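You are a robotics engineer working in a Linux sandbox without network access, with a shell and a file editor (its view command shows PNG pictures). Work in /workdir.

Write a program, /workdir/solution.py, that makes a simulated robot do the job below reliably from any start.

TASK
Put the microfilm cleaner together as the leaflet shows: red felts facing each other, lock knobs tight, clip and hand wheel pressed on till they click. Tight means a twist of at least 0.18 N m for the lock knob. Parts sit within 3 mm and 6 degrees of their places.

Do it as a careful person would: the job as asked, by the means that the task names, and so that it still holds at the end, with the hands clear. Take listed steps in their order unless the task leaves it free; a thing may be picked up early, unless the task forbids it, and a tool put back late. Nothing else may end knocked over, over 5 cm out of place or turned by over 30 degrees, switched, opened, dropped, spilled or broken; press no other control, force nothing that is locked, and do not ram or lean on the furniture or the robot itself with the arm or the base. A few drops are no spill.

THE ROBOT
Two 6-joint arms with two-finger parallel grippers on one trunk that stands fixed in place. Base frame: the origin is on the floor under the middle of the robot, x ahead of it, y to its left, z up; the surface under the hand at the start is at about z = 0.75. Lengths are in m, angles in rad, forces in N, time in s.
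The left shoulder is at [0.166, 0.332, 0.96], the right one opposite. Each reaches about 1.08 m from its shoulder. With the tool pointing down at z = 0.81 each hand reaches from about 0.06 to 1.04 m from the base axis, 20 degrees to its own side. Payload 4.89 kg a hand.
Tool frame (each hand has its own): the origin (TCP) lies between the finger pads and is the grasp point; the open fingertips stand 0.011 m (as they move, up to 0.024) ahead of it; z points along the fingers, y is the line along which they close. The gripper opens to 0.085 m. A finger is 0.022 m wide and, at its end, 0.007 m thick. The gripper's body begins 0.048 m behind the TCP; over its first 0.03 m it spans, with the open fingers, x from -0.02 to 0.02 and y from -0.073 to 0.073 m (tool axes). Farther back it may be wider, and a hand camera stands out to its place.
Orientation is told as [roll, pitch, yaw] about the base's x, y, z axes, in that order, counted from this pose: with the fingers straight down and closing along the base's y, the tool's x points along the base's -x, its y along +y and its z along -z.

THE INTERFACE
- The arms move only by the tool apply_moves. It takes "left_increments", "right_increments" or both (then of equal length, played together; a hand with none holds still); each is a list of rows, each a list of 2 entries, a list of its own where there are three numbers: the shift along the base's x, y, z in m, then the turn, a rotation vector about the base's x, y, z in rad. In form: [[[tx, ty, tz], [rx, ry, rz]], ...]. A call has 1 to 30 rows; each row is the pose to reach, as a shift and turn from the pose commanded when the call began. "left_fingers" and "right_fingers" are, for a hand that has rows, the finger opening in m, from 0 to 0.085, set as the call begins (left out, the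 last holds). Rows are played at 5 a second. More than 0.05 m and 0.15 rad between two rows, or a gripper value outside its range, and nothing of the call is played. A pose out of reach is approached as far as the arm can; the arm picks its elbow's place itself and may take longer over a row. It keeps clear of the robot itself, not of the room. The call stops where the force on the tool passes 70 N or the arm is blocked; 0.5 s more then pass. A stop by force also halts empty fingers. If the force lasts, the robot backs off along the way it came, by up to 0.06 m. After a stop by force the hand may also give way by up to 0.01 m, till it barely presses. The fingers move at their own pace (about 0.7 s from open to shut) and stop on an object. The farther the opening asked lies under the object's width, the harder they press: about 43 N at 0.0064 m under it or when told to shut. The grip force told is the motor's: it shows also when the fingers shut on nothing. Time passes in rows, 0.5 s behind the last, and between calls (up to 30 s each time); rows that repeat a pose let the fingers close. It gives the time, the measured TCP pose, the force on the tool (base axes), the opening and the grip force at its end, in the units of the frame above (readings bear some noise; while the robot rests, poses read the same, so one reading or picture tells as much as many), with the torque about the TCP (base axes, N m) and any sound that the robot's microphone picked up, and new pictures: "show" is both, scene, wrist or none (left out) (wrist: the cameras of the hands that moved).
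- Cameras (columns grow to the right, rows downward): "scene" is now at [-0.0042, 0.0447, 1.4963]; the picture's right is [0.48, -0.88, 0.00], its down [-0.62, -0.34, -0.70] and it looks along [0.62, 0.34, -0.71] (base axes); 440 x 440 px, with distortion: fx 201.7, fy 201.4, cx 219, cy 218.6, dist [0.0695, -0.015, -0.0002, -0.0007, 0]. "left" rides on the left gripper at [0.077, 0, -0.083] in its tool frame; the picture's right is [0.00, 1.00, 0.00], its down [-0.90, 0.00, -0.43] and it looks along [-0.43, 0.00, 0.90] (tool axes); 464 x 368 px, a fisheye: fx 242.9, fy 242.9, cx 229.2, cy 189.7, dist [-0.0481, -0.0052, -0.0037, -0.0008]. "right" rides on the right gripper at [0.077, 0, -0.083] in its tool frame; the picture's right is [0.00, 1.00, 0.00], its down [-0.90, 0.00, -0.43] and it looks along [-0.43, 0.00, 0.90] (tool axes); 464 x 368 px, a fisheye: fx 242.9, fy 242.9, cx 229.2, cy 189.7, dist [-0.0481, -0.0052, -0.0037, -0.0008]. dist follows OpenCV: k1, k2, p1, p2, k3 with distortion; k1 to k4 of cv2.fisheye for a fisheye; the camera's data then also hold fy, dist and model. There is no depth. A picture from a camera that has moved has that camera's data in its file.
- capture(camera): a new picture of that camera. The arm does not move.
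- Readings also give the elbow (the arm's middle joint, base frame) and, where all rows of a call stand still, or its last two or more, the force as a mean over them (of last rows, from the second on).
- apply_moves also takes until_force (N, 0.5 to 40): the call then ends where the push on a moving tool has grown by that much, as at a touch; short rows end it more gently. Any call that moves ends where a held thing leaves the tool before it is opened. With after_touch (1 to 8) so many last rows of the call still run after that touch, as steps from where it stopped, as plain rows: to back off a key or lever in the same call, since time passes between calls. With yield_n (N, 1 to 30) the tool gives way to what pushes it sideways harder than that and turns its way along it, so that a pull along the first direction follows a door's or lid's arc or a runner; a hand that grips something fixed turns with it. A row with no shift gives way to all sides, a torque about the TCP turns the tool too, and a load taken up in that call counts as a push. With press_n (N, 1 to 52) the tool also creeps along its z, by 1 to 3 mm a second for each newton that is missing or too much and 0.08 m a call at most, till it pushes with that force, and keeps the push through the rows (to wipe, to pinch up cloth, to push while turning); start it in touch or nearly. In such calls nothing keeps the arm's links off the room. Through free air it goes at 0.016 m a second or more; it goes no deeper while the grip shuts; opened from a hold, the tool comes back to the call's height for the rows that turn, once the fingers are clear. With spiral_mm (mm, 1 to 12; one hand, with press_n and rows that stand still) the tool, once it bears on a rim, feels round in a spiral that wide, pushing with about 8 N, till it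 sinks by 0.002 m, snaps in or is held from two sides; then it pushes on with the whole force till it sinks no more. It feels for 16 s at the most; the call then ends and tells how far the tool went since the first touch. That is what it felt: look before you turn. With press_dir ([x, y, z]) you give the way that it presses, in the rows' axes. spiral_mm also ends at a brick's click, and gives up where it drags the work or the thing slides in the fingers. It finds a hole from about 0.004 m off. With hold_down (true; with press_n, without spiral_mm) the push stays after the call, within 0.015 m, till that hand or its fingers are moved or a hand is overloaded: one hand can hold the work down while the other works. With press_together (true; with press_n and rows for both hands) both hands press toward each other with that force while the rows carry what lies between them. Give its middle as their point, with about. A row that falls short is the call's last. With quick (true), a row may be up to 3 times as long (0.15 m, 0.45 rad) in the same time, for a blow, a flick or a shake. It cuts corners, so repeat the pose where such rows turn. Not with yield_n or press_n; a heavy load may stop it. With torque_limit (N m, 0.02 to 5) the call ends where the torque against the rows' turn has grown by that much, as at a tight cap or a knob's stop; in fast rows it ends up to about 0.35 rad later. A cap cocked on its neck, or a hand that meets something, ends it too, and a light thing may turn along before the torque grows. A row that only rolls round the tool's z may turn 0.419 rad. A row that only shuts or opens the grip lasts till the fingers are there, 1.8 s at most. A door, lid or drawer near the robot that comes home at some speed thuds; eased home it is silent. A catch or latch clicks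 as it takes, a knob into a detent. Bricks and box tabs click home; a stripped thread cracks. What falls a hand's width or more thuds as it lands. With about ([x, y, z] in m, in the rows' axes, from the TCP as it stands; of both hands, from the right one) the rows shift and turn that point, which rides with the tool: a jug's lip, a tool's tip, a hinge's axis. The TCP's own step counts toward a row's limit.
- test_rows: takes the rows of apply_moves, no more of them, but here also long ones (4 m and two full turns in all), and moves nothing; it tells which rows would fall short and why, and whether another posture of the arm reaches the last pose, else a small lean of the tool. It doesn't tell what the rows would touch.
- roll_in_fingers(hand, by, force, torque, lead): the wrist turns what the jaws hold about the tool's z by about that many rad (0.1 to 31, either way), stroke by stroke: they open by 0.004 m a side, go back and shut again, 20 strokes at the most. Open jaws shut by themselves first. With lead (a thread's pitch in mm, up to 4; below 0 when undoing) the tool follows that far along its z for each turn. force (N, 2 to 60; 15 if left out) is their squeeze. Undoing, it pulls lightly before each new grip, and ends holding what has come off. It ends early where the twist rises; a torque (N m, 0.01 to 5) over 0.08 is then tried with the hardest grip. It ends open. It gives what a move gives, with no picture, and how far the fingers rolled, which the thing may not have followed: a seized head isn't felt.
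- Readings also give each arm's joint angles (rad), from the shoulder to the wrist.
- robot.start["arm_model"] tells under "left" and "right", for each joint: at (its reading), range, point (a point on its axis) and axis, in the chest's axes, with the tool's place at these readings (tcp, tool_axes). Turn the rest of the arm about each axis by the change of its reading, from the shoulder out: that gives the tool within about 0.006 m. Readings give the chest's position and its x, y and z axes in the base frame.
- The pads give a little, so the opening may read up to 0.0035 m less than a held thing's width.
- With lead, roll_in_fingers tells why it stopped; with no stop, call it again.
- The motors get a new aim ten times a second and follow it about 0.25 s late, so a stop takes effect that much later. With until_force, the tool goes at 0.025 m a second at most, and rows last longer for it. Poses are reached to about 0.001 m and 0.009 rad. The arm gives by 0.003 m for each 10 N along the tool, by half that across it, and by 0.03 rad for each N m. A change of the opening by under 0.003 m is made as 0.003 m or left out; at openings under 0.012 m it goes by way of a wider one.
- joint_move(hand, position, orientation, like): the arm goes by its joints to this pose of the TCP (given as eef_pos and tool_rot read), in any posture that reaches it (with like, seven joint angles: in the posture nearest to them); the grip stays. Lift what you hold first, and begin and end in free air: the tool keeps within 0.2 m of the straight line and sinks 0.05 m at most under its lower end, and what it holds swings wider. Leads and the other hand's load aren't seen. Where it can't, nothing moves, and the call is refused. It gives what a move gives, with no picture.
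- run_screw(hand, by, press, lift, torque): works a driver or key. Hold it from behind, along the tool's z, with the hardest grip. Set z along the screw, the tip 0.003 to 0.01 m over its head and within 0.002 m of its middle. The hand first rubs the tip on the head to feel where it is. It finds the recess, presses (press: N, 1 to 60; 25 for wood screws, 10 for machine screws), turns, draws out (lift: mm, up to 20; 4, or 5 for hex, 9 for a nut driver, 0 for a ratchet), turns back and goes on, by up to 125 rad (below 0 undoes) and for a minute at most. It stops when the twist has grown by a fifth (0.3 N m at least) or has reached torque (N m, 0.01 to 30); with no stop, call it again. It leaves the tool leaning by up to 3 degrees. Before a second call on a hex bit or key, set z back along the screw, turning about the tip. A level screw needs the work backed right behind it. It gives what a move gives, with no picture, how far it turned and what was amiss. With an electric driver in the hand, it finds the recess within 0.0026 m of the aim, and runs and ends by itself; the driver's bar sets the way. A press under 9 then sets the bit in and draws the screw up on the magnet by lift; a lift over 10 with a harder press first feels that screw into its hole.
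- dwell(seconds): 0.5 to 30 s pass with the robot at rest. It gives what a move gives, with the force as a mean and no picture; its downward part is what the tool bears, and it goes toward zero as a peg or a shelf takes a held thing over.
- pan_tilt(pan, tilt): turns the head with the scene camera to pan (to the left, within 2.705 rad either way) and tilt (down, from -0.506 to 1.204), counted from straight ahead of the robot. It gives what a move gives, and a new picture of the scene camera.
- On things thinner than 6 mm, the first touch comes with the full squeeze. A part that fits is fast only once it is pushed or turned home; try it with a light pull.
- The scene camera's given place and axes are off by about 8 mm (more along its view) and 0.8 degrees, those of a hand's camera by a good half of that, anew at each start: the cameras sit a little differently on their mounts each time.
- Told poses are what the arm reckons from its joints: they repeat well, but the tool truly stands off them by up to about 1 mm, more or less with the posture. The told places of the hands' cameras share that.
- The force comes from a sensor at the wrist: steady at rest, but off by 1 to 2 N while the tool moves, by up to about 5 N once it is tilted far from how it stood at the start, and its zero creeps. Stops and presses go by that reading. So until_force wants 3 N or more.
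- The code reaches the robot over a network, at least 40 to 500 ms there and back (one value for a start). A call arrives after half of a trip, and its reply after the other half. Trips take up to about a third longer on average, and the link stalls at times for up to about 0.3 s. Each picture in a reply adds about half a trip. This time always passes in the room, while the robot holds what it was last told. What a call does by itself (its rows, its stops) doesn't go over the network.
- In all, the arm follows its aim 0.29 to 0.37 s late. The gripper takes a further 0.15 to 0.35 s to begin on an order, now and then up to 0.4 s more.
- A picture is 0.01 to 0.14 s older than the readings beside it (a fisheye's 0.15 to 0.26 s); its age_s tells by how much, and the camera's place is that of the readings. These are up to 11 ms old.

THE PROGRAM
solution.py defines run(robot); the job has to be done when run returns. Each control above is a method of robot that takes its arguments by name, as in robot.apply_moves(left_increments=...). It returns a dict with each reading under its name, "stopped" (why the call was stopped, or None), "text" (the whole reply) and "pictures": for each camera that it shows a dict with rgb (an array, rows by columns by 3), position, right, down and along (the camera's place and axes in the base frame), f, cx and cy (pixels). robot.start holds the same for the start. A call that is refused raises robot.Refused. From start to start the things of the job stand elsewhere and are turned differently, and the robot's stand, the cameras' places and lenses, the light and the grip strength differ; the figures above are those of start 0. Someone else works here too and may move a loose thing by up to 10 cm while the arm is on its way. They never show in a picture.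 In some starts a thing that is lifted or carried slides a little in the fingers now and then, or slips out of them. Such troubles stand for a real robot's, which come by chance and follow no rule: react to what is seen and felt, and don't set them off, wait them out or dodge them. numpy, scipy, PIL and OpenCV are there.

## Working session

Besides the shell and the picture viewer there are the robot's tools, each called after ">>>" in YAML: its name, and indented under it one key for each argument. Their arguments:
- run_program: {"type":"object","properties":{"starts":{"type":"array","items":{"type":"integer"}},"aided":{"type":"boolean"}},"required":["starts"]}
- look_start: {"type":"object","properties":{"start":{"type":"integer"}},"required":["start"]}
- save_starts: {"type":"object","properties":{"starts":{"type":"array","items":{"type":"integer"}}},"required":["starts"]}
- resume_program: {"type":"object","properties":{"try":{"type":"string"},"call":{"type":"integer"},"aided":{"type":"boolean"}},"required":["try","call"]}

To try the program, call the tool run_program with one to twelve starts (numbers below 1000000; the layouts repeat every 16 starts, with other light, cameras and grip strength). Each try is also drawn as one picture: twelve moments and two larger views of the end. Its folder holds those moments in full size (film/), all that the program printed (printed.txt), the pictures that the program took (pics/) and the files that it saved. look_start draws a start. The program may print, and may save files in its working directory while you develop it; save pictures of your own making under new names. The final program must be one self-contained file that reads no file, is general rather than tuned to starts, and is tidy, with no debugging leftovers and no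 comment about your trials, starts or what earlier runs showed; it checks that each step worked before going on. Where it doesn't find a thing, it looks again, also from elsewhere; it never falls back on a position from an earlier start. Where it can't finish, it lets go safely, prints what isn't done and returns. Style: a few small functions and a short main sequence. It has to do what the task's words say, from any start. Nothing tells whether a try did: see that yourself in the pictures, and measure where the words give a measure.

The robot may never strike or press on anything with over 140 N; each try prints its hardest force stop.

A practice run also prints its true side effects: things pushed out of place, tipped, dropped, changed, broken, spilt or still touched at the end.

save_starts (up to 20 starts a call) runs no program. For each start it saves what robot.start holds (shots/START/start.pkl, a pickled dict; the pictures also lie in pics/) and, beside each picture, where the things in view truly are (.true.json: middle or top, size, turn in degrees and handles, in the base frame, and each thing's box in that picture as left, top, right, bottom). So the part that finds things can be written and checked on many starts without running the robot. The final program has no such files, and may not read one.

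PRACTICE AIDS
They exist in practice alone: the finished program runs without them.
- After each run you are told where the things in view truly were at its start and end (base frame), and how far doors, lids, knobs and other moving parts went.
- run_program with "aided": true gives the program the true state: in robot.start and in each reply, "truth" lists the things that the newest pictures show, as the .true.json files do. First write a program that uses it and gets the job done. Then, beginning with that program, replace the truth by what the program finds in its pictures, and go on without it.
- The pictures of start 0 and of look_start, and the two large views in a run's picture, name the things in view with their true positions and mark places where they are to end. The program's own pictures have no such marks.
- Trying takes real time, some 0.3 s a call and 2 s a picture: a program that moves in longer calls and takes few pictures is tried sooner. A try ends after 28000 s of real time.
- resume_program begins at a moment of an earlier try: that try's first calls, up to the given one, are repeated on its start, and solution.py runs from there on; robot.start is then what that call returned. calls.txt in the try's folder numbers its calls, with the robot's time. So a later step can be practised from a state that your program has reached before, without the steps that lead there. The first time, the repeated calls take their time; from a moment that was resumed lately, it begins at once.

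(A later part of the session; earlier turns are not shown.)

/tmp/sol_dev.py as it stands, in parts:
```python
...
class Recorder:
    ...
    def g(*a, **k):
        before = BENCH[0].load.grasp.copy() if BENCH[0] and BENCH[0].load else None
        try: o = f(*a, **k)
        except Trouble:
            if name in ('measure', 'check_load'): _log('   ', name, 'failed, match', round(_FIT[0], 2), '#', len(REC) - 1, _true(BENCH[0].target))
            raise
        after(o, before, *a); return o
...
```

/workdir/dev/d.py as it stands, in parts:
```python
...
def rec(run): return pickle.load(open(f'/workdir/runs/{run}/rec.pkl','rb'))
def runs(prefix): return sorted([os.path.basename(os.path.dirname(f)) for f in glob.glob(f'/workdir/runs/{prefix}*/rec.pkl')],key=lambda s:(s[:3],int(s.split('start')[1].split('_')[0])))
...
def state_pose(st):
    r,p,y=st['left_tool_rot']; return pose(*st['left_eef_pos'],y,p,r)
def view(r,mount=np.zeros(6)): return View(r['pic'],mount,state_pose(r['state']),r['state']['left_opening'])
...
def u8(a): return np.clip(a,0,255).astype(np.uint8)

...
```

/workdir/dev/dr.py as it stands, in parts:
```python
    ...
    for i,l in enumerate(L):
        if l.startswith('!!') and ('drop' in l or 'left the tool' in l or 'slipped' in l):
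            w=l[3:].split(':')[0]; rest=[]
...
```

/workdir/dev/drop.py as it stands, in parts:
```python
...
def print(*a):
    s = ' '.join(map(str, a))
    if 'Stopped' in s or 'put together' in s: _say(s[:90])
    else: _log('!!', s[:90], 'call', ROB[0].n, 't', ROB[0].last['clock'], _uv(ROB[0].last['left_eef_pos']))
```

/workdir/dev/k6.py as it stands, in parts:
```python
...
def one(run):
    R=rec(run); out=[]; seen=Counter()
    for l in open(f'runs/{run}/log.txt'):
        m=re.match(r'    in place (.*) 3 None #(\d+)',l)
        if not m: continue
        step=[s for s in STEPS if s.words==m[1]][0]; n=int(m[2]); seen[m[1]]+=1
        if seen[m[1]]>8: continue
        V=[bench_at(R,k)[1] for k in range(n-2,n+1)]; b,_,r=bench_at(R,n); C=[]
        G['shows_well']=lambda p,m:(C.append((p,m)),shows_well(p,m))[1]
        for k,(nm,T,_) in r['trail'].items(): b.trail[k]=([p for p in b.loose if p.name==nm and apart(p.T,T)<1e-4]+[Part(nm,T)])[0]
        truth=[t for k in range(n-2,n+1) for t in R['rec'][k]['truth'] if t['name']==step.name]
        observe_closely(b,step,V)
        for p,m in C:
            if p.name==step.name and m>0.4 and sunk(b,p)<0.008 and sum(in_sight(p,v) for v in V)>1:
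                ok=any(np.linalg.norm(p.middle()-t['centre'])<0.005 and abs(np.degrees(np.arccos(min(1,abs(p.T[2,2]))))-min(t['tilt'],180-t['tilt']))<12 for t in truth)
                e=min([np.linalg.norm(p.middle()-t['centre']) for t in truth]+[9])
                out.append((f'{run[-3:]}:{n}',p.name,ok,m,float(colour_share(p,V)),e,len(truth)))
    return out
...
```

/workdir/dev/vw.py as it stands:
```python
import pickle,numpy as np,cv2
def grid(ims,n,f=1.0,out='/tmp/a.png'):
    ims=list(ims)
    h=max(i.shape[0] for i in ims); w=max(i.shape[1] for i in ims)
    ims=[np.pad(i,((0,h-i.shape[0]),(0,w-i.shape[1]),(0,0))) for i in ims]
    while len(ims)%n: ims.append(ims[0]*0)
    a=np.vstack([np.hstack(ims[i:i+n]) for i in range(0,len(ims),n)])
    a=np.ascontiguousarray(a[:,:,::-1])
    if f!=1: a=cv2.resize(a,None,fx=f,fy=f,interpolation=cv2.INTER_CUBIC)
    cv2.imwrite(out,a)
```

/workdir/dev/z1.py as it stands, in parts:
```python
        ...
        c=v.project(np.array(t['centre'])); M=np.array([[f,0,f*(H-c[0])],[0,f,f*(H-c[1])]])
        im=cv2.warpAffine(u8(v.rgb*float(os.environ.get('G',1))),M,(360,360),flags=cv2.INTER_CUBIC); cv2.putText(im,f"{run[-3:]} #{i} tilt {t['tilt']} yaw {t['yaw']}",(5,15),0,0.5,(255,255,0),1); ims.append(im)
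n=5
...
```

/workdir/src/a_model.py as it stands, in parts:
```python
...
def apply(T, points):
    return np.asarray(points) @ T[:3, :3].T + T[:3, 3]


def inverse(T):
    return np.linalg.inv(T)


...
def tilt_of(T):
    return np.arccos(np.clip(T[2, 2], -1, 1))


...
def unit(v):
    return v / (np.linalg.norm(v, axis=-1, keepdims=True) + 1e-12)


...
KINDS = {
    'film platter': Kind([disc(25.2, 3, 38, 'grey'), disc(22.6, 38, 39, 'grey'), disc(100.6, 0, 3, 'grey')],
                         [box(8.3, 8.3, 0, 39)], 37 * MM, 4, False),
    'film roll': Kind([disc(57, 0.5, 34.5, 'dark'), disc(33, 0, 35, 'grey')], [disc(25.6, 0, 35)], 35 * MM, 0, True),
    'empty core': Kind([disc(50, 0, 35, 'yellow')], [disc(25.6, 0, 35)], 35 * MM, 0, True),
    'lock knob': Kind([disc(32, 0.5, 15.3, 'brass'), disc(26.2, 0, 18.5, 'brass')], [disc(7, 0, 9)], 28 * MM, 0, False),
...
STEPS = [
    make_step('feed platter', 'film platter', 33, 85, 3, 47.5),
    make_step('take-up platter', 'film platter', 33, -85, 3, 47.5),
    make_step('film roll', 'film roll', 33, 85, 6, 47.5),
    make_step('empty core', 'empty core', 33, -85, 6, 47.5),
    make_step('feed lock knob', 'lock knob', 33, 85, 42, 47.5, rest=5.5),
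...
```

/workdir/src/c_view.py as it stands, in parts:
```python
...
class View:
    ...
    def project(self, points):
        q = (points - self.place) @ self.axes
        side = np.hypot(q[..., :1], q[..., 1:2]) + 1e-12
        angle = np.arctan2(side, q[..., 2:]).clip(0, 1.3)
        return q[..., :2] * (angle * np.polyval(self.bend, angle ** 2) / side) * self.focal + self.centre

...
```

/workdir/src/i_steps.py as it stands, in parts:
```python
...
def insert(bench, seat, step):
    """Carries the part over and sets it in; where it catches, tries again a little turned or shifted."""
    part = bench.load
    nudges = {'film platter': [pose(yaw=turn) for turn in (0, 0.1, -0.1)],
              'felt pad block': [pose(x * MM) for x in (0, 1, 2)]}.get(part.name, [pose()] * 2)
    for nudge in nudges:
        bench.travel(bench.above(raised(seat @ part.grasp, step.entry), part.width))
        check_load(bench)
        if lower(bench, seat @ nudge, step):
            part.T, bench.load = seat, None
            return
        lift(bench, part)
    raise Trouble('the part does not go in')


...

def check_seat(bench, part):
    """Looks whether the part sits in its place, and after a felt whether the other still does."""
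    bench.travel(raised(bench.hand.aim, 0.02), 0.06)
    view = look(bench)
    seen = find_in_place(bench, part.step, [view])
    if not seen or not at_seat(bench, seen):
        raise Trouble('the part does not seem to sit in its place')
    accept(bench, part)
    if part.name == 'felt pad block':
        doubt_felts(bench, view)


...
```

View /tmp/a.png

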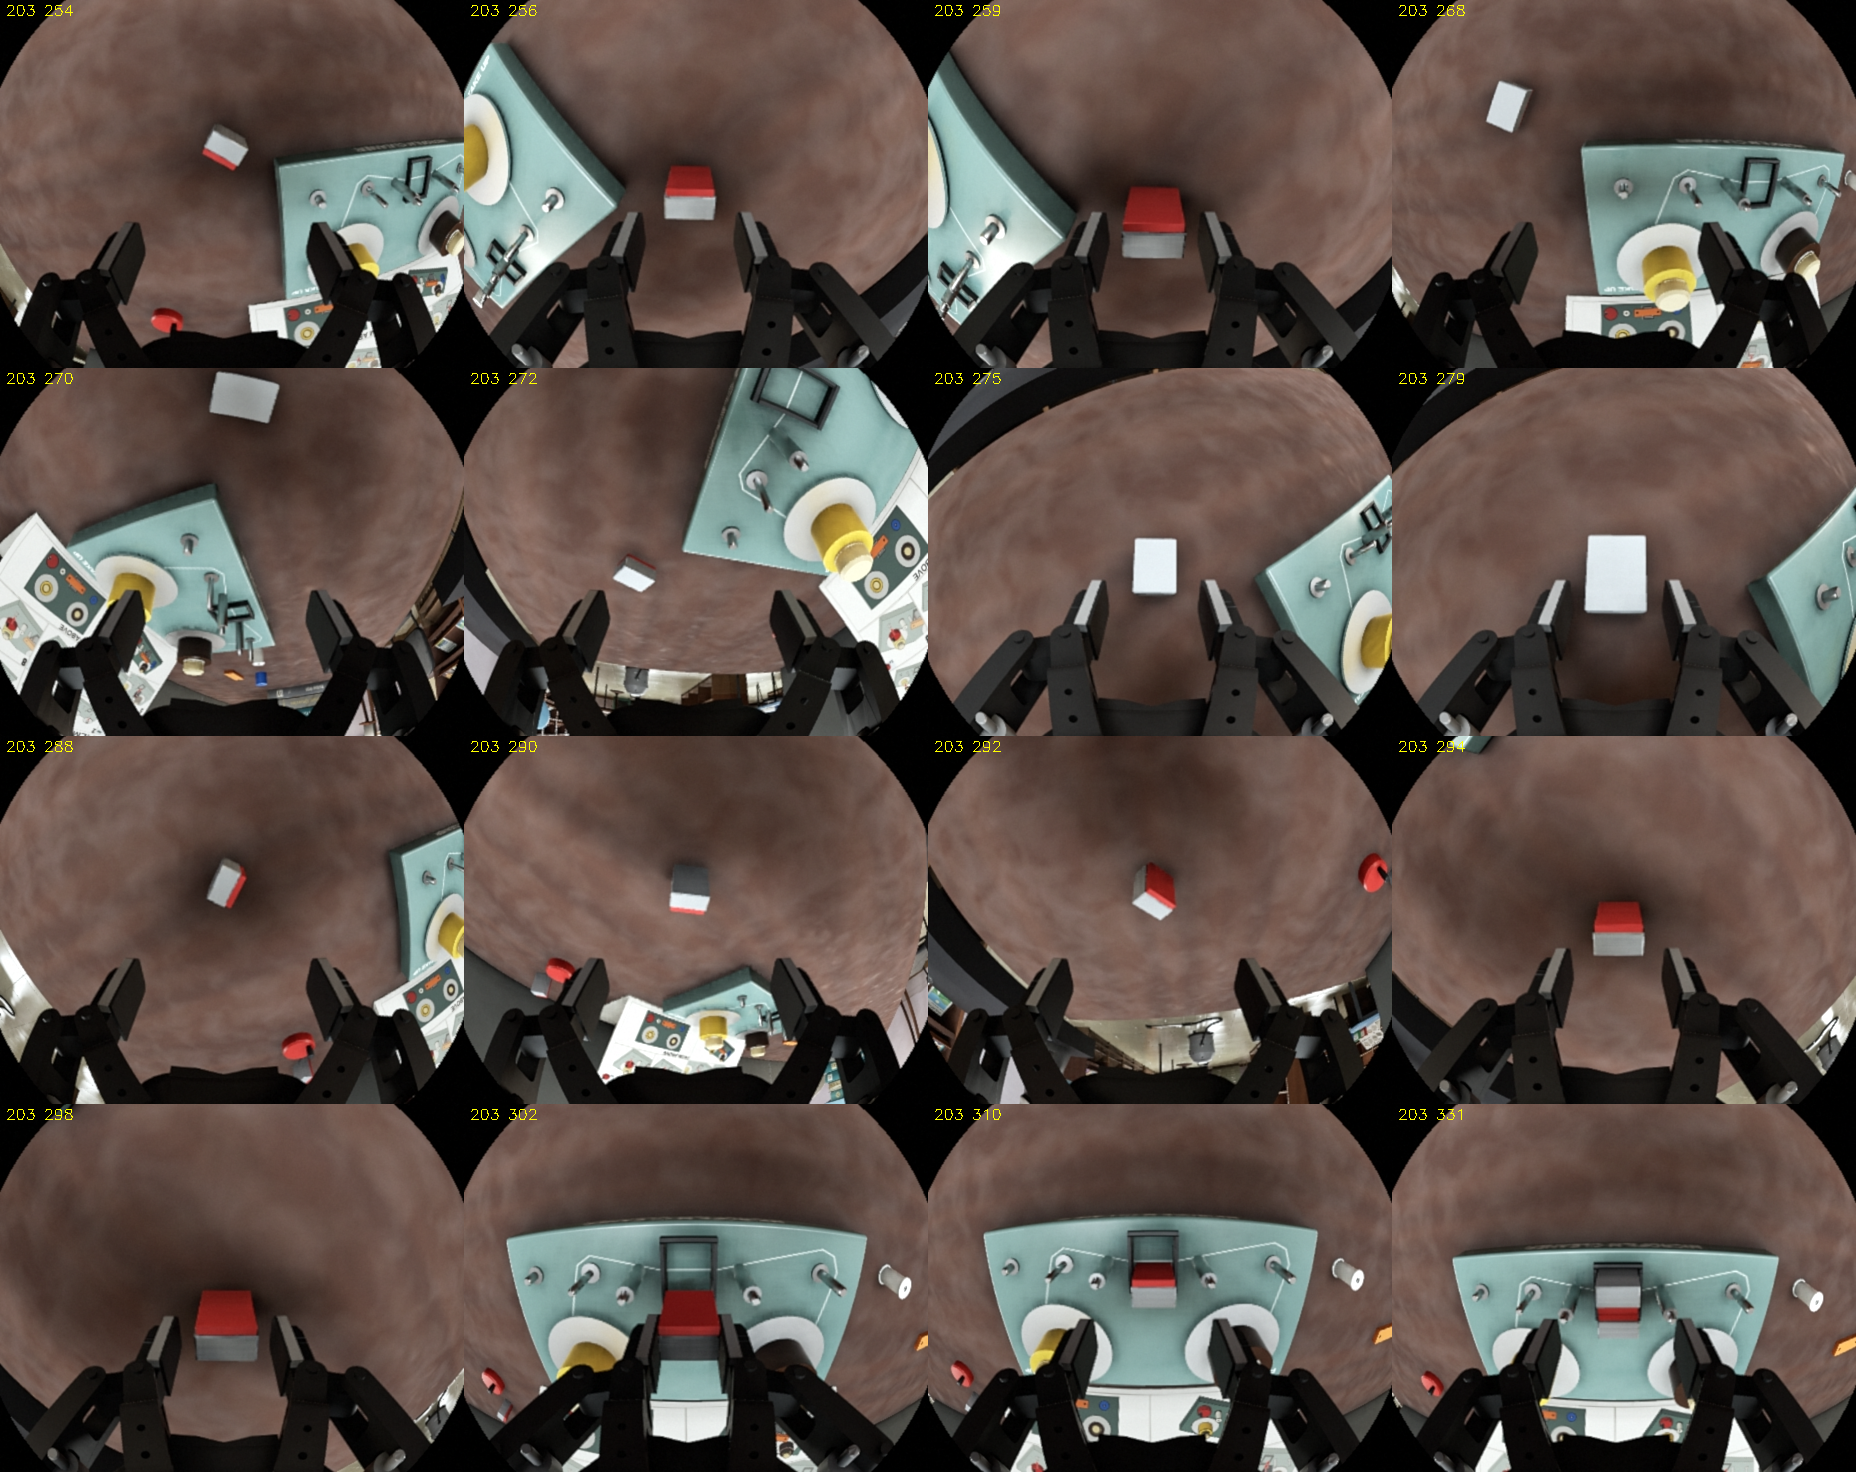

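```bash
cd /workdir; python3 - <<'EOF'
import cv2, numpy as np
def z(run,i,cx,cy,H=45):
    im=cv2.imread(f'runs/{run}/pics/{i:03d}_left.png'); f=450/2/H
    M=np.array([[f,0,f*(H-cx)],[0,f,f*(H-cy)]]); o=cv2.warpAffine(im,M,(450,450),flags=cv2.INTER_CUBIC); cv2.putText(o,f'{i}',(5,15),0,0.5,(0,255,255),1); return o
r='026_start203'
a=np.hstack([z(r,256,226,193),z(r,259,226,222),z(r,318,226,222),z(r,322,226,222)])
b=np.hstack([z(r,294,226,193),z(r,298,226,222),z(r,302,226,222),z(r,279,224,206)])
cv2.imwrite('/tmp/a.png',np.vstack([a,b]))
EOF
python3 - <<'EOF'
import sys; sys.path.insert(0,'/workdir/dev')
import os; os.chdir('/workdir')
from d import *
R=rec('023_start143')
for r in R['rec'][::-1]:
    ts=[t for t in r['truth'] if 'felt' in t['name']]
    if len(ts)==2: print(ts); break
EOF
```

```text
[{'name': 'felt pad block', 'centre': [0.566, 0.405, 0.8], 'size': [0.03, 0.02, 0.041], 'yaw': 90.0, 'tilt': 0, 'foot_top_z': [0.78, 0.821]}, {'name': 'felt pad block', 'centre': [0.546, 0.405, 0.8], 'size': [0.03, 0.02, 0.041], 'yaw': 90.0, 'tilt': 180, 'foot_top_z': [0.78, 0.821]}]
```

View /tmp/a.png

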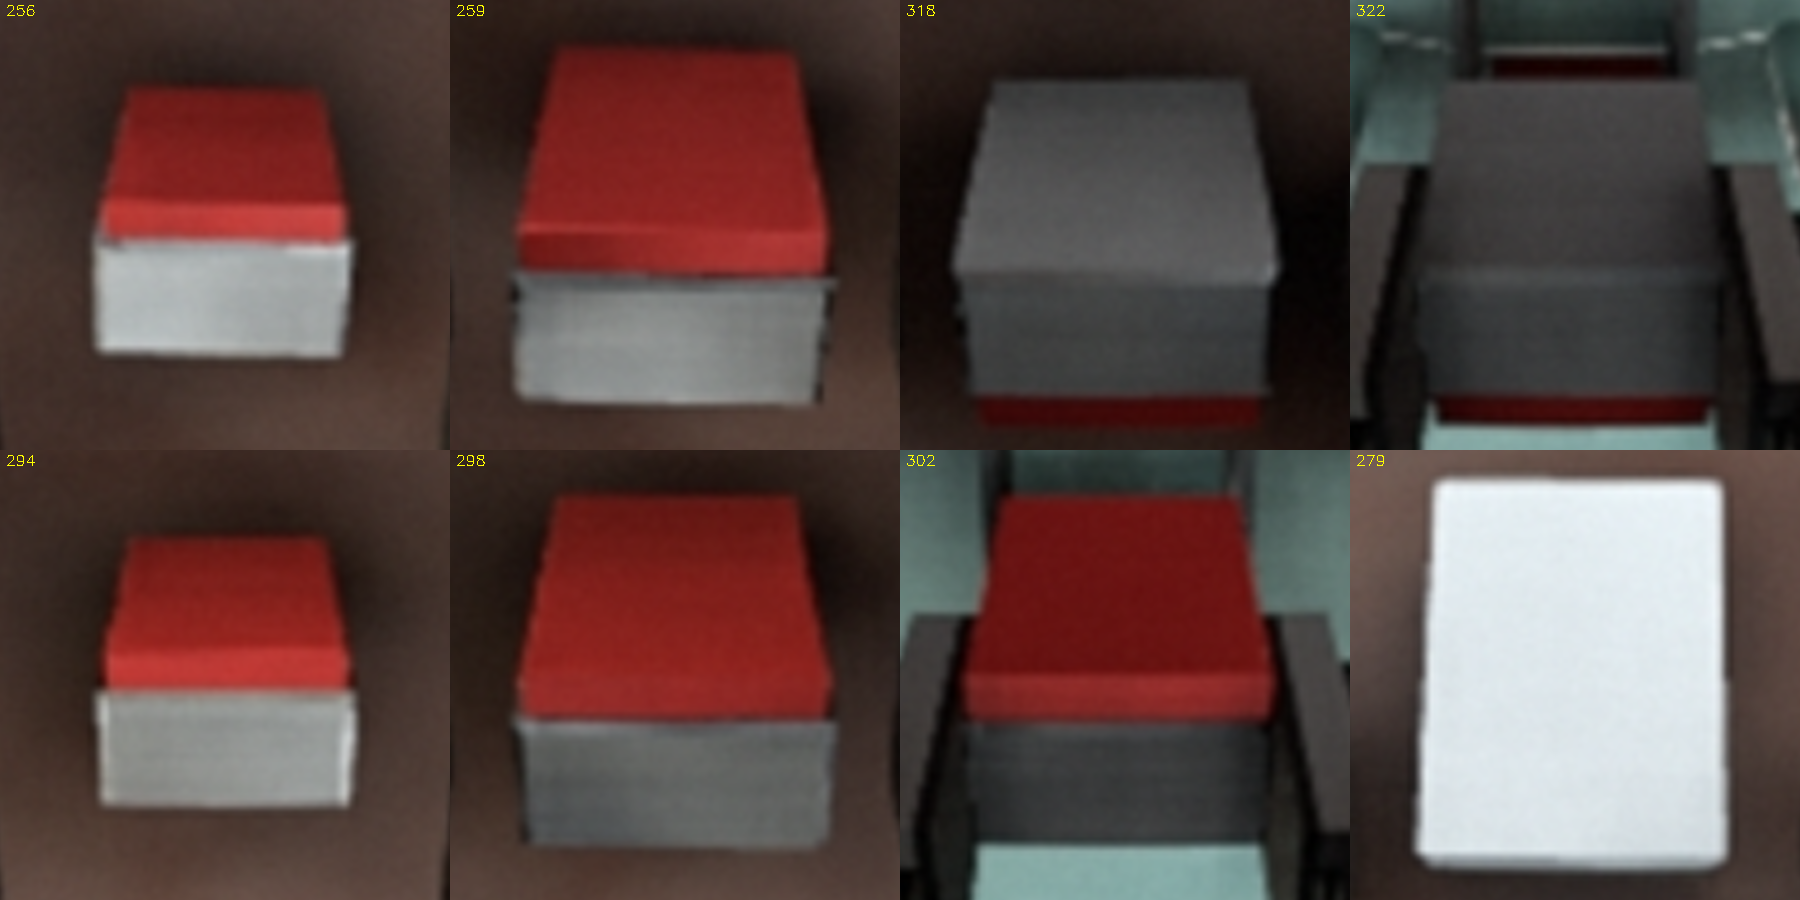

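```bash
cd /workdir; cat dev/d.py; cat > dev/u1.py <<'EOF'
from d import *
import collections
out=collections.defaultdict(list); ends=[]
for run in runs('02')+runs('015')+runs('016'):
    try: R=rec(run)
    except Exception as e: continue
    for i,r in enumerate(R['rec']):
        pos=np.array(r['pic']['position'])
        for t in r['truth']:
            if t['name'] in KINDS and KINDS[t['name']].reversible and t['tilt']>170:
                d=np.linalg.norm(pos-t['centre'])
                if d<0.17: out[t['name']].append((run,i,r['tag'],round(d,3)))
    last=[r for r in R['rec'] if len(r['truth'])>8][-1]
    ends.append((run[-7:],[(t['name'],t['tilt']) for t in last['truth'] if t['tilt']>170]))
for k,v in out.items():
    print(k,len(v)); 
    by=collections.defaultdict(list)
    for run,i,tag,d in v: by[run].append(f'{i}{tag[0]}')
    for run in by: print('   ',run,' '.join(by[run][:14]))
print([e for e in ends if e[1]])
EOF
python3 dev/u1.py
```

```text
import sys,pickle,glob,time,os
sys.path.insert(0,'/workdir/dev')
import numpy as np, cv2
from vw import grid as sheet
np.set_printoptions(precision=2,suppress=True,linewidth=170)
def src(*names):
    g={}
    fs=sorted(glob.glob('/workdir/src/*.py'))
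    exec(compile(''.join(open(f).read() for f in fs),'sol','exec'),g); return g
globals().update({k:v for k,v in src().items() if not k.startswith('__')})
def rec(run): return pickle.load(open(f'/workdir/runs/{run}/rec.pkl','rb'))
def runs(prefix): return sorted([os.path.basename(os.path.dirname(f)) for f in glob.glob(f'/workdir/runs/{prefix}*/rec.pkl')],key=lambda s:(s[:3],int(s.split('start')[1].split('_')[0])))
def hand_of(pic):
    A=np.array([pic['right'],pic['down'],pic['along']]).T; u,_,v=np.linalg.svd(A); A=u@v
    a=np.radians(25.3); L=np.array([[0,1,0],[np.cos(a),0,np.sin(a)],[np.sin(a),0,-np.cos(a)]]).T
    T=np.eye(4); T[:3,:3]=A@L.T; T[:3,3]=pic['position']-T[:3,:3]@CAMERA; return T
def state_pose(st):
    r,p,y=st['left_tool_rot']; return pose(*st['left_eef_pos'],y,p,r)
def view(r,mount=np.zeros(6)): return View(r['pic'],mount,state_pose(r['state']),r['state']['left_opening'])
def tpart(t):
    k=KINDS[t['name']]; p=Part(t['name'],np.eye(4)); c=t['centre']
    p.T=pose(c[0],c[1],c[2]-p.height/2 if t['foot_top_z'][0]>0.7505 else 0.75,np.radians(t['yaw']+(90 if t['name'].startswith('felt') else 0))); return p
def overlay(v,part,f=3,half=60,marks=None):
    c=v.project(part.middle()); M=np.array([[f,0,f*(half-c[0])],[0,f,f*(half-c[1])]])
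    im=cv2.warpAffine(u8(v.rgb),M,(2*half*f,2*half*f),flags=cv2.INTER_CUBIC)
    P,_=edge_points(v,part.kind,part.T)
    for q in v.project(apply(part.T,P)): cv2.circle(im,tuple(np.round((M@[*q,1])*16).astype(int)),14,(0,255,0),-1,cv2.LINE_AA,4)
    return im
def u8(a): return np.clip(a,0,255).astype(np.uint8)

class B: pass
CAL=pickle.load(open('/workdir/dev/cal010.pkl','rb'))
def scene(run):
    R=rec(run); m,D=CAL[run] if run in CAL else (R['extra']['mount'],R['extra']['deck'])
    b=B(); b.deck=D; b.fitted=[]; b.loose=[]; b.mount=m
    v0=view([r for r in R['rec'] if r['tag'] in('over','cal')][0],m); b.leaflet=find_leaflet(v0,D); b.divider=D@pose(0.334)
    return R,b

def bench_at(R,i):
    e=R['extra']; b=B(); b.deck,b.leaflet,b.divider,b.mount=e["deck"],e["leaflet"],e["divider"],e['mount']
    b.hand=B(); b.hand.fast=False; b.trail={}
    r=R["rec"][i]; b.loose=[Part(n,T,s) for n,T,s in r['loose']]; b.fitted=[Part(n,T) for n,T in r['fitted']]
    v=view(r,b.mount); v.table=v.clear*table_top(b,v); return b,v,rTraceback (most recent call last):
  File "/workdir/dev/u1.py", line 14, in <module>
    ends.append((run[-7:],[(t['name'],t['tilt']) for t in last['truth'] if t['tilt']>170]))
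                                                                           ~^^^^^^^^
KeyError: 'tilt'
```

```bash
cd /workdir; sed -i "s/if t\['tilt'\]>170\]))/if t.get('tilt',0)>170]))/" dev/u1.py; python3 dev/u1.py
```

```text
film roll 27
    021_start119 36g 37g 38c 58c
    023_start137 40c 47i 49g 63c 78g 79g 121i 122g 123g 138g 140i 150i 153g 158g
    023_start144 43g 44g 45c 70c 113i 163g 165i 167g 168g
felt pad block 97
    022_start112 107g 108g 109c
    022_start132 83g 84g 85c 104g 105g 106c 112i 112i 115i 115i 118i 118i 129i 129i
    023_start143 118g 119g 120c 131i 133g 134g 150c
    023_start144 147g 148g 149c 165i 175i 216c
    015_start72 85g 86g 87c 88c 89c 93g 94g 98g 99g 100c 127i 139i 141i 145i
guide roller 11
    022_start112 134c
    022_start128 118g 119g 120c
    023_start136 130g 131g 132c 143c
    023_start138 152c 157c 158c
dust roller 5
    023_start144 182g 183g 184c 190i 193g
empty core 19
    023_start145 46g 47g 48c 60i 62g 97c 109g 120i 142i 164i 183i 221i 240i 259i
[('tart119', [('film roll', 180)]), ('tart112', [('guide roller', 180), ('felt pad block', 180)]), ('tart128', [('guide roller', 180)]), ('tart132', [('felt pad block', 180), ('felt pad block', 180)]), ('tart136', [('guide roller', 180)]), ('tart137', [('film roll', 180)]), ('tart138', [('guide roller', 180)]), ('tart143', [('felt pad block', 180)]), ('tart144', [('film roll', 180), ('dust roller', 180), ('felt pad block', 180)]), ('tart145', [('empty core', 180)]), ('start72', [('felt pad block', 180)])]
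```

```bash
cd /workdir; cat > dev/u2.py <<'EOF'
from d import *
name=sys.argv[1]; H=int(sys.argv[2]); S=380; f=S/2/H; rows=[]
for run in sys.argv[3:]:
    R=rec(run); up=[];dn=[]
    for i,r in enumerate(R['rec']):
        if r['tag'] not in('grip','check_seat'): continue
        pos=np.array(r['pic']['position'])
        for t in r['truth']:
            if t['name']==name and np.linalg.norm((t['centre']-state_pose(r['state'])[:3,3])[:2])<0.02:
                if t['tilt']<3: up.append((i,t))
                if t['tilt']>177: dn.append((i,t))
    ims=[]
    for L in (up[:2],dn[:3]):
        for i,t in L:
            v=view(R['rec'][i],R['extra']['mount']); c=v.project(np.array(t['centre'])); M=np.array([[f,0,f*(H-c[0])],[0,f,f*(H-c[1])]])
            im=cv2.warpAffine(u8(v.rgb),M,(S,S),flags=cv2.INTER_CUBIC); cv2.putText(im,f"{run[-3:]} #{i} tilt {t['tilt']}",(5,15),0,0.5,(255,255,0),1); ims.append(im)
    while len(ims)<5: ims.append(ims[0]*0)
    rows.append(np.hstack(ims))
cv2.imwrite('/tmp/a.png',np.vstack(rows)[...,::-1])
EOF
python3 dev/u2.py 'guide roller' 42 022_start128 023_start136; cp /tmp/a.png /tmp/g.png;  python3 dev/u2.py 'dust roller' 52 023_start144; cp /tmp/a.png /tmp/d.png; python3 -c "
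import cv2,numpy as np
cv2.imwrite('/tmp/a.png',np.vstack([cv2.imread('/tmp/g.png'),cv2.imread('/tmp/d.png')]))"
```

```text
(no output)
```

View /tmp/a.png

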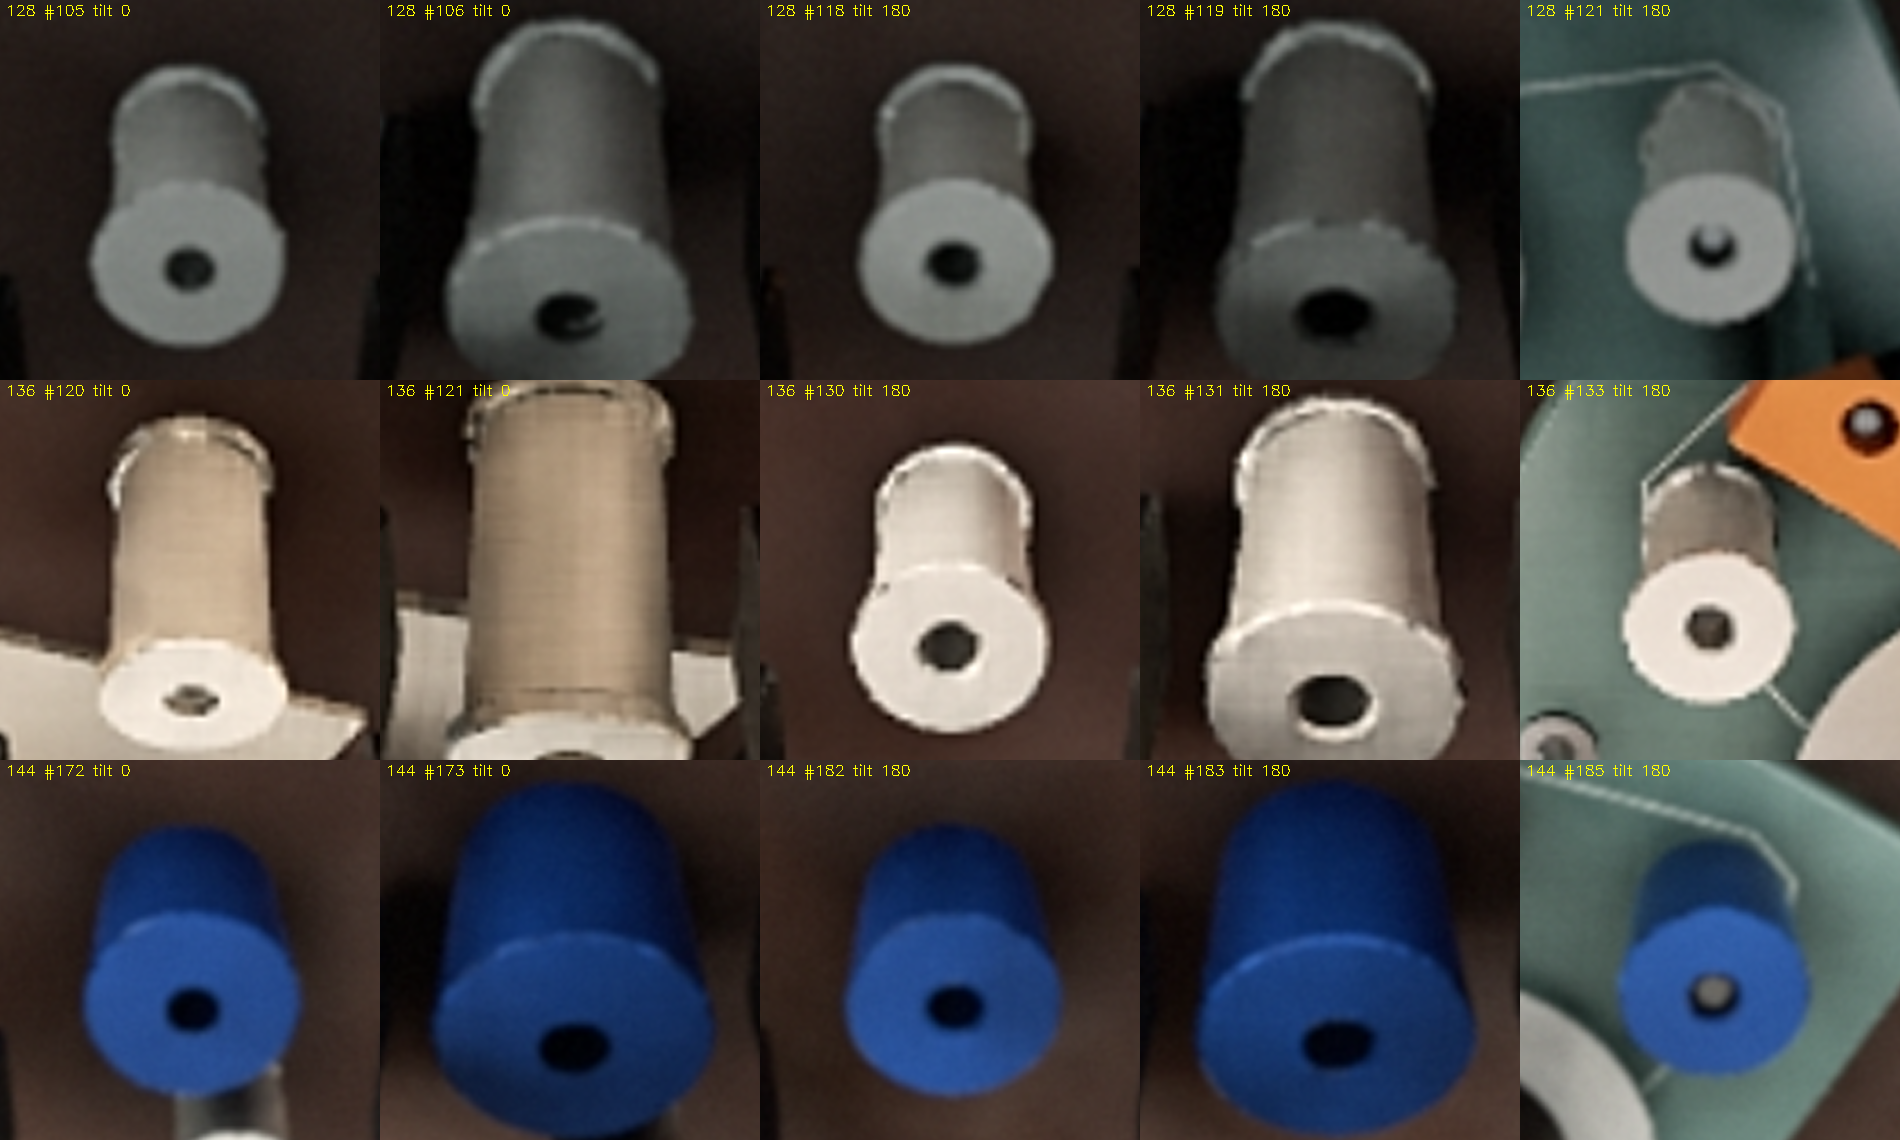

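```bash
cd /workdir; cat dev/drop.py; cat > dev/u3.py <<'EOF'
from d import *
import re
for run in runs('015')+runs('021')+runs('022')+runs('023'):
    R=rec(run); rs=R['rec']; D=R['extra']['deck']
    for l in open(f'runs/{run}/log.txt'):
        if not(l.startswith('!!') and ('drop' in l or 'left the tool' in l or 'slipped' in l)): continue
        w=l[3:].split(':')[0]; step=[s for s in STEPS if s.words==w]
        if not step or not KINDS[step[0].name].reversible: continue
        name=step[0].name; call=int(re.search(r'call (\d+)',l)[1]); stop=np.array([float(x) for x in l[l.rindex('[')+1:l.rindex(']')].split()])
        g0=[r for r in rs if r['tag']=='grip' and r['call']<call][-1]; after=[r for r in rs if r['tag']=='grip' and r['call']>call and r.get('trail',{}).get(w)]
        if not after: print(run[-3:],w,'no trail'); continue
        def tr(r):
            T=r['trail'][w][1]; ts=[t for t in r['truth'] if t['name']==name]
            t=min(ts,key=lambda t:np.linalg.norm(t['centre']-T[:3,3])); return inverse(D)@T,t['tilt'],apply(inverse(D),t['centre'])*1e3
        T0,t0,c0=tr(g0); T1,t1,c1=tr(after[0]); d=unit((stop-c0)[:2])
        s=f"{run[-3:]} {w[:12]:12} h {stop[2]+30-KINDS[name].grip_z*1e3:4.0f} went {np.linalg.norm((stop-c0)[:2]):4.0f} tilt {t0:3}->{t1:3} lands along {(c1-stop)[:2]@d:4.0f} side {np.cross([*d,0],c1-stop)[2]:4.0f} z {c1[2]:3.0f}"
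        if 30<t1<150 and (t0<10 or t0>170):
            nxt=[tr(r) for r in after[2:3]]
            if nxt and (nxt[0][1]<10 or nxt[0][1]>170):
                ok=abs(nxt[0][1]-t0)<20; e=unit(T1[:2,2])*(1 if ok else -1)
                s+=f" {'ok ' if ok else 'BAD'} top.along {e@d:5.2f}"
        print(s)
EOF
python3 dev/u3.py
```

```text
# ---------------------------------------------------------------- DEV: lets go of carried parts
_follow = Hand.follow; _DROPPED = Counter(); _RNG = [None]; DROP_P = 0.55
def _dropping(self, corners, opening=None):
    b = BENCH[0]
    if _RNG[0] is None: _RNG[0] = np.random.default_rng(int(ROB[0].start['pictures']['left']['rgb'].sum()) + SEED)
    if b.load and _sys._getframe(1).f_code.co_name == 'travel' and len(corners) > 5:
        w = b.steps_left()[0].words; _DROPPED[w] += 1
        if _DROPPED[w] == 1 and _RNG[0].random() < DROP_P:
            k = int(len(corners) * _RNG[0].random() ** 0.8)
            _follow(self, corners[:k + 1])
            self.play(corners[k + 1:k + 4] or [self.aim] * 3, b.load.width + 0.005)
            self.grip(0)
            _log('   DROP', w, _uv(self.aim[:3, 3]))
            raise Trouble('drop')
    return _follow(self, corners, opening)
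Hand.follow = _dropping
_say = print
def print(*a):
    s = ' '.join(map(str, a))
    if 'Stopped' in s or 'put together' in s: _say(s[:90])
    else: _log('!!', s[:90], 'call', ROB[0].n, 't', ROB[0].last['clock'], _uv(ROB[0].last['left_eef_pos']))
t69 near felt no trail
t69 near felt no trail
t70 film roll no trail
t72 far felt no trail
t72 far felt no trail
t72 far felt no trail
t72 far felt no trail
t73 dust roller no trail
t78 far felt no trail
t70 dust roller  h   50 went  286 tilt   0->  0 lands along  -51 side    3 z -11
119 film roll    h  105 went  355 tilt   0-> 83 lands along  -30 side  -22 z  30 BAD top.along  0.99
112 empty core   h   90 went  306 tilt   0-> 90 lands along   34 side  -31 z  25 ok  top.along  0.88
112 near felt    h   83 went  419 tilt   0-> 90 lands along  228 side  198 z -15Traceback (most recent call last):
  File "/workdir/dev/u3.py", line 18, in <module>
    nxt=[tr(r) for r in after[2:3]]
         ~~^^^
  File "/workdir/dev/u3.py", line 14, in tr
    t=min(ts,key=lambda t:np.linalg.norm(t['centre']-T[:3,3])); return inverse(D)@T,t['tilt'],apply(inverse(D),t['centre'])*1e3
ValueError: min() iterable argument is empty
```

```bash
cd /workdir; cat > dev/u3.py <<'EOF'
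from d import *
import re
for run in sum((runs(p) for p in sys.argv[1:]),[]):
    R=rec(run); rs=R['rec']; D=R['extra']['deck']
    for l in open(f'runs/{run}/log.txt'):
        if not(l.startswith('!!') and ('drop' in l or 'left the tool' in l or 'slipped' in l)): continue
        w=l[3:].split(':')[0]; step=[s for s in STEPS if s.words==w]
        if not step or not KINDS[step[0].name].reversible: continue
        name=step[0].name; call=int(re.search(r'call (\d+)',l)[1]); stop=np.array([float(x) for x in l[l.rindex('[')+1:l.rindex(']')].split()])
        def tr(r):
            if not r.get('trail',{}).get(w): return
            T=r['trail'][w][1]; ts=[t for t in r['truth'] if t['name']==name and np.linalg.norm(t['centre']-T[:3,3])<0.035]
            if not ts or np.linalg.norm((state_pose(r['state'])-T)[:2,3])>0.08: return
            t=min(ts,key=lambda t:np.linalg.norm(t['centre']-T[:3,3])); return inverse(D)@T,t['tilt'],apply(inverse(D),t['centre'])*1e3
        b=[x for x in (tr(r) for r in rs if r['tag']=='grip' and r['call']<call) if x]; a=[x for x in (tr(r) for r in rs if r['tag']=='grip' and r['call']>call) if x]
        if not a or not b: continue
        T0,t0,c0=b[-1]; T1,t1,c1=a[0]; d=unit((stop-c0)[:2])
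        s=f"{run[-3:]} {'H' if 'drop' in l else 'R'} {w[:12]:12} h {stop[2]+30-KINDS[name].grip_z*1e3:4.0f} went {np.linalg.norm((stop-c0)[:2]):4.0f} tilt {t0:3}->{t1:3} lands along {(c1-stop)[:2]@d:4.0f} side {np.cross([*d,0],c1-stop)[2]:4.0f} z {c1[2]:3.0f}"
        if 30<t1<150 and (t0<10 or t0>170):
            nxt=[x for x in a if x[1]<10 or x[1]>170]; ly=[x for x in a if 30<x[1]<150]
            if nxt:
                ok=abs(nxt[0][1]-t0)<20; e=unit(T1[:2,2])*(1 if ok else -1)
                s+=f" {'ok ' if ok else 'BAD'} top.along {e@d:5.2f} top.disp {e@unit((c1-stop)[:2]):5.2f} n{len(ly)}"
        print(s)
EOF
python3 dev/u3.py 021 022 023
```

```text
t70 R dust roller  h   50 went  286 tilt   0->  0 lands along  -51 side    3 z -11
119 R film roll    h  105 went  355 tilt   0-> 83 lands along  -30 side  -22 z  30 BAD top.along  0.99 top.disp -0.87 n2
112 H empty core   h   90 went  306 tilt   0-> 90 lands along   34 side  -31 z  25 ok  top.along  0.88 top.disp  0.97 n2
112 H near felt    h   83 went  419 tilt   0-> 90 lands along  228 side  198 z -15 BAD top.along -0.39 top.disp -0.90 n4
112 H guide roller h   50 went  175 tilt   0-> 90 lands along -145 side   -9 z -19
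128 H far felt     h   66 went  231 tilt   0-> 90 lands along   25 side   64 z -15 ok  top.along  0.69 top.disp  0.92 n2
128 H pad clip     h   50 went   64 tilt   0->  0 lands along  -52 side    1 z -24
128 H guide roller h   90 went  305 tilt   0-> 90 lands along -149 side   53 z -19 BAD top.along  0.83 top.disp -0.97 n2
129 H near felt    h   83 went  329 tilt   0-> 90 lands along   91 side  153 z -19 ok  top.along -0.43 top.disp  0.55 n2
129 H guide roller h   95 went  392 tilt   0->  0 lands along  -64 side   -9 z  27
130 H film roll    h   90 went  281 tilt   0->  6 lands along  -56 side   -1 z  20
130 H empty core   h   87 went  533 tilt   0->  0 lands along    0 side    0 z  23
130 H near felt    h   50 went  193 tilt   0-> 90 lands along  -63 side  -21 z -20 ok  top.along  0.00 top.disp  0.32 n2
131 H empty core   h   88 went  307 tilt   0-> 13 lands along  -52 side   -1 z  23
132 H empty core   h   82 went  278 tilt   0-> 90 lands along  -72 side -155 z  -5 ok  top.along -0.99 top.disp  0.56 n2
132 H far felt     h   50 went  131 tilt   0-> 90 lands along  -29 side    9 z -15 BAD top.along  0.72 top.disp -0.49 n2
132 H near felt    h   83 went  457 tilt   0-> 90 lands along  -62 side  147 z -20 BAD top.along  0.33 top.disp -1.00 n2
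133 H film roll    h   87 went  501 tilt   0->  0 lands along    1 side   -1 z  23
133 H near felt    h   50 went  130 tilt   0->  0 lands along  -14 side    0 z -10
133 H dust roller  h   79 went  131 tilt   0-> 90 lands along  -33 side   40 z  16 ok  top.along -0.67 top.disp  1.00 n2
135 H far felt     h   50 went  190 tilt   0->  0 lands along  -48 side   26 z -10
135 H near felt    h   50 went  172 tilt   0-> 90 lands along  -45 side  -28 z -15 ok  top.along -0.68 top.disp  0.96 n4
135 H pad clip     h   50 went  101 tilt   0->  0 lands along  -46 side    3 z -24
135 H dust roller  h   61 went  208 tilt   0->  0 lands along  -34 side    0 z -11
135 H guide roller h   85 went  367 tilt   0->  0 lands along  -49 side    2 z  26
136 H film roll    h   87 went  232 tilt   0-> 90 lands along -117 side   -0 z  -1 ok  top.along -1.00 top.disp  1.00 n2
136 R film roll    h   33 went    0 tilt   0->  0 lands along   -2 side   -0 z -13
136 H far felt     h   49 went   10 tilt   0-> 90 lands along  103 side  -22 z -20 ok  top.along  0.92 top.disp  0.82 n2
136 H guide roller h   48 went  166 tilt   0-> 90 lands along   28 side  -18 z -19 BAD top.along  0.99 top.disp  0.91 n2
137 H film roll    h   87 went  368 tilt   0->167 lands along  -88 side   15 z  23
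137 H empty core   h   91 went  546 tilt   0->  9 lands along  -43 side    0 z  21
137 H far felt     h   62 went  338 tilt   0->  0 lands along -373 side -101 z -10
137 H near felt    h   46 went  321 tilt  90->  0 lands along   45 side  -59 z -10
137 H pad clip     h   95 went  491 tilt   0->  0 lands along  -56 side    9 z   6
137 H dust roller  h   50 went  171 tilt   0->  0 lands along  -34 side   -2 z -11
138 H film roll    h   65 went  499 tilt   0->  7 lands along  -53 side    9 z  21
138 H near felt    h   54 went  136 tilt   0-> 90 lands along -113 side   -8 z -20 ok  top.along -0.91 top.disp  0.94 n2
138 H dust roller  h   87 went  172 tilt   0-> 90 lands along -103 side   12 z -14 ok  top.along -0.96 top.disp  0.98 n2
138 H guide roller h   50 went  242 tilt   0-> 90 lands along  -22 side   -2 z -19
139 H film roll    h   95 went  447 tilt   0->  7 lands along  -43 side   -2 z  22
140 R far felt     h   50 went  126 tilt   0-> 90 lands along  -62 side  -13 z -15 ok  top.along -0.22 top.disp  0.42 n2
140 H near felt    h   50 went  216 tilt   0-> 90 lands along  -92 side   -3 z -15 ok  top.along -0.98 top.disp  0.99 n2
140 H dust roller  h   87 went  104 tilt   0->  0 lands along  -55 side   -4 z -11
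140 H guide roller h   50 went  143 tilt   0->  0 lands along  -37 side    1 z -10
141 H film roll    h   98 went  294 tilt   0->  0 lands along  -33 side    8 z  17
141 H empty core   h   95 went  385 tilt   0-> 11 lands along  -51 side   -5 z  22
141 H far felt     h   71 went  238 tilt   0-> 90 lands along    7 side  104 z -20 ok  top.along  0.13 top.disp  1.00 n6
142 H film roll    h   49 went   62 tilt   0->  0 lands along  -67 side   -2 z -14
142 H empty core   h   82 went  393 tilt   0-> 10 lands along  -41 side   -7 z  20
142 H far felt     h   50 went   26 tilt   0-> 90 lands along   30 side   22 z -16 ok  top.along  0.73 top.disp  0.99 n2
142 H near felt    h   68 went  281 tilt   0->  0 lands along  -41 side   -1 z -11
142 H guide roller h   98 went  276 tilt   0->  0 lands along  -42 side  -23 z -11
143 H film roll    h   55 went  213 tilt   0-> 90 lands along    4 side   69 z  -1 ok  top.along -0.80 top.disp  0.56 n2
143 H empty core   h  114 went  441 tilt   0-> 90 lands along -105 side  -11 z  25 ok  top.along -1.00 top.disp  0.99 n2
143 H far felt     h   50 went  134 tilt   0-> 90 lands along  -55 side   62 z -15 ok  top.along  0.00 top.disp  0.00 n3
143 H near felt    h   38 went   29 tilt  90->180 lands along   18 side   27 z -10
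143 H dust roller  h   66 went  247 tilt   0->  0 lands along  -56 side   -1 z -11
143 H guide roller h   50 went   86 tilt   0->  0 lands along  -48 side    1 z -10
144 H film roll    h   66 went  276 tilt   0-> 90 lands along  -42 side   18 z  -1 BAD top.along  0.94 top.disp -0.74 n2
144 H far felt     h   63 went  418 tilt   0-> 90 lands along  -49 side  -26 z  14 ok  top.along -0.81 top.disp  0.44 n5
144 H near felt    h   38 went   54 tilt  90->180 lands along   19 side  -18 z -10
144 H pad clip     h  106 went  171 tilt   0-> 21 lands along  -57 side   -4 z  -7
144 H dust roller  h   78 went  184 tilt   0-> 90 lands along  -78 side   48 z -14 BAD top.along  0.68 top.disp -0.19 n2
144 R guide roller h   50 went    1 tilt   0-> 90 lands along  -12 side   39 z -19 ok  top.along -0.30 top.disp  1.00 n2
145 H empty core   h   90 went  165 tilt   0->180 lands along -159 side   33 z -13
145 H far felt     h   98 went  231 tilt   0->  0 lands along -137 side -276 z -10
146 H film roll    h   50 went  373 tilt   0->  1 lands along  -72 side  -14 z  22
146 H empty core   h   88 went  531 tilt   0->  9 lands along  -66 side    0 z  20
146 H near felt    h   58 went  281 tilt   0-> 90 lands along -126 side  -28 z -21 ok  top.along -0.90 top.disp  0.97 n2
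146 H dust roller  h   48 went  208 tilt   0-> 90 lands along  -18 side   23 z -15 ok  top.along -0.45 top.disp  0.98 n2
147 H empty core   h   87 went  308 tilt   0->  0 lands along    0 side    0 z  23
147 H near felt    h   83 went  474 tilt   0->  0 lands along  -91 side  -12 z  20
147 H pad clip     h   82 went  388 tilt   0-> 22 lands along  -45 side  -22 z  -9
147 H dust roller  h   55 went  302 tilt   0-> 90 lands along  -77 side  -77 z -14 ok  top.along -0.40 top.disp  0.93 n2
147 H guide roller h   98 went  337 tilt   0->  0 lands along  -66 side  -52 z -10
```

```bash
cd /workdir; cat > dev/u2.py <<'EOF'
from d import *
name=sys.argv[1]; H=int(sys.argv[2]); S=380; f=S/2/H; rows=[]
for run in sys.argv[3:]:
    R=rec(run); up=[];dn=[]
    for i,r in enumerate(R['rec']):
        if r['tag'] not in('grip','check_load'): continue
        P=state_pose(r['state'])
        if tilt_of(P)>0.05: continue
        for t in r['truth']:
            if t['name']==name and np.linalg.norm((t['centre']-P[:3,3])[:2])<0.02 and P[2,3]-t['centre'][2]<0.035:
                if t['tilt']<3: up.append((i,t))
                if t['tilt']>177: dn.append((i,t))
    ims=[]
    for L in (up[:3],dn[:2]):
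        for i,t in L:
            v=view(R['rec'][i],R['extra']['mount']); c=v.project(np.array(t['centre'])+[0,0,0.005]); M=np.array([[f,0,f*(H-c[0])],[0,f,f*(H-c[1])]])
            im=cv2.warpAffine(v.rgb,M,(S,S),flags=cv2.INTER_CUBIC); im=u8(im*230/np.percentile(im,97)); cv2.putText(im,f"{run[-3:]} #{i} tilt {t['tilt']}",(5,15),0,0.5,(255,255,0),1); ims.append(im)
    while len(ims)<5: ims.append(ims[0]*0)
    rows.append(np.hstack(ims))
cv2.imwrite('/tmp/a.png',np.vstack(rows)[...,::-1])
EOF
python3 dev/u2.py 'felt pad block' 46 022_start132 023_start143 023_start144 022_start112
```

```text
(no output)
```

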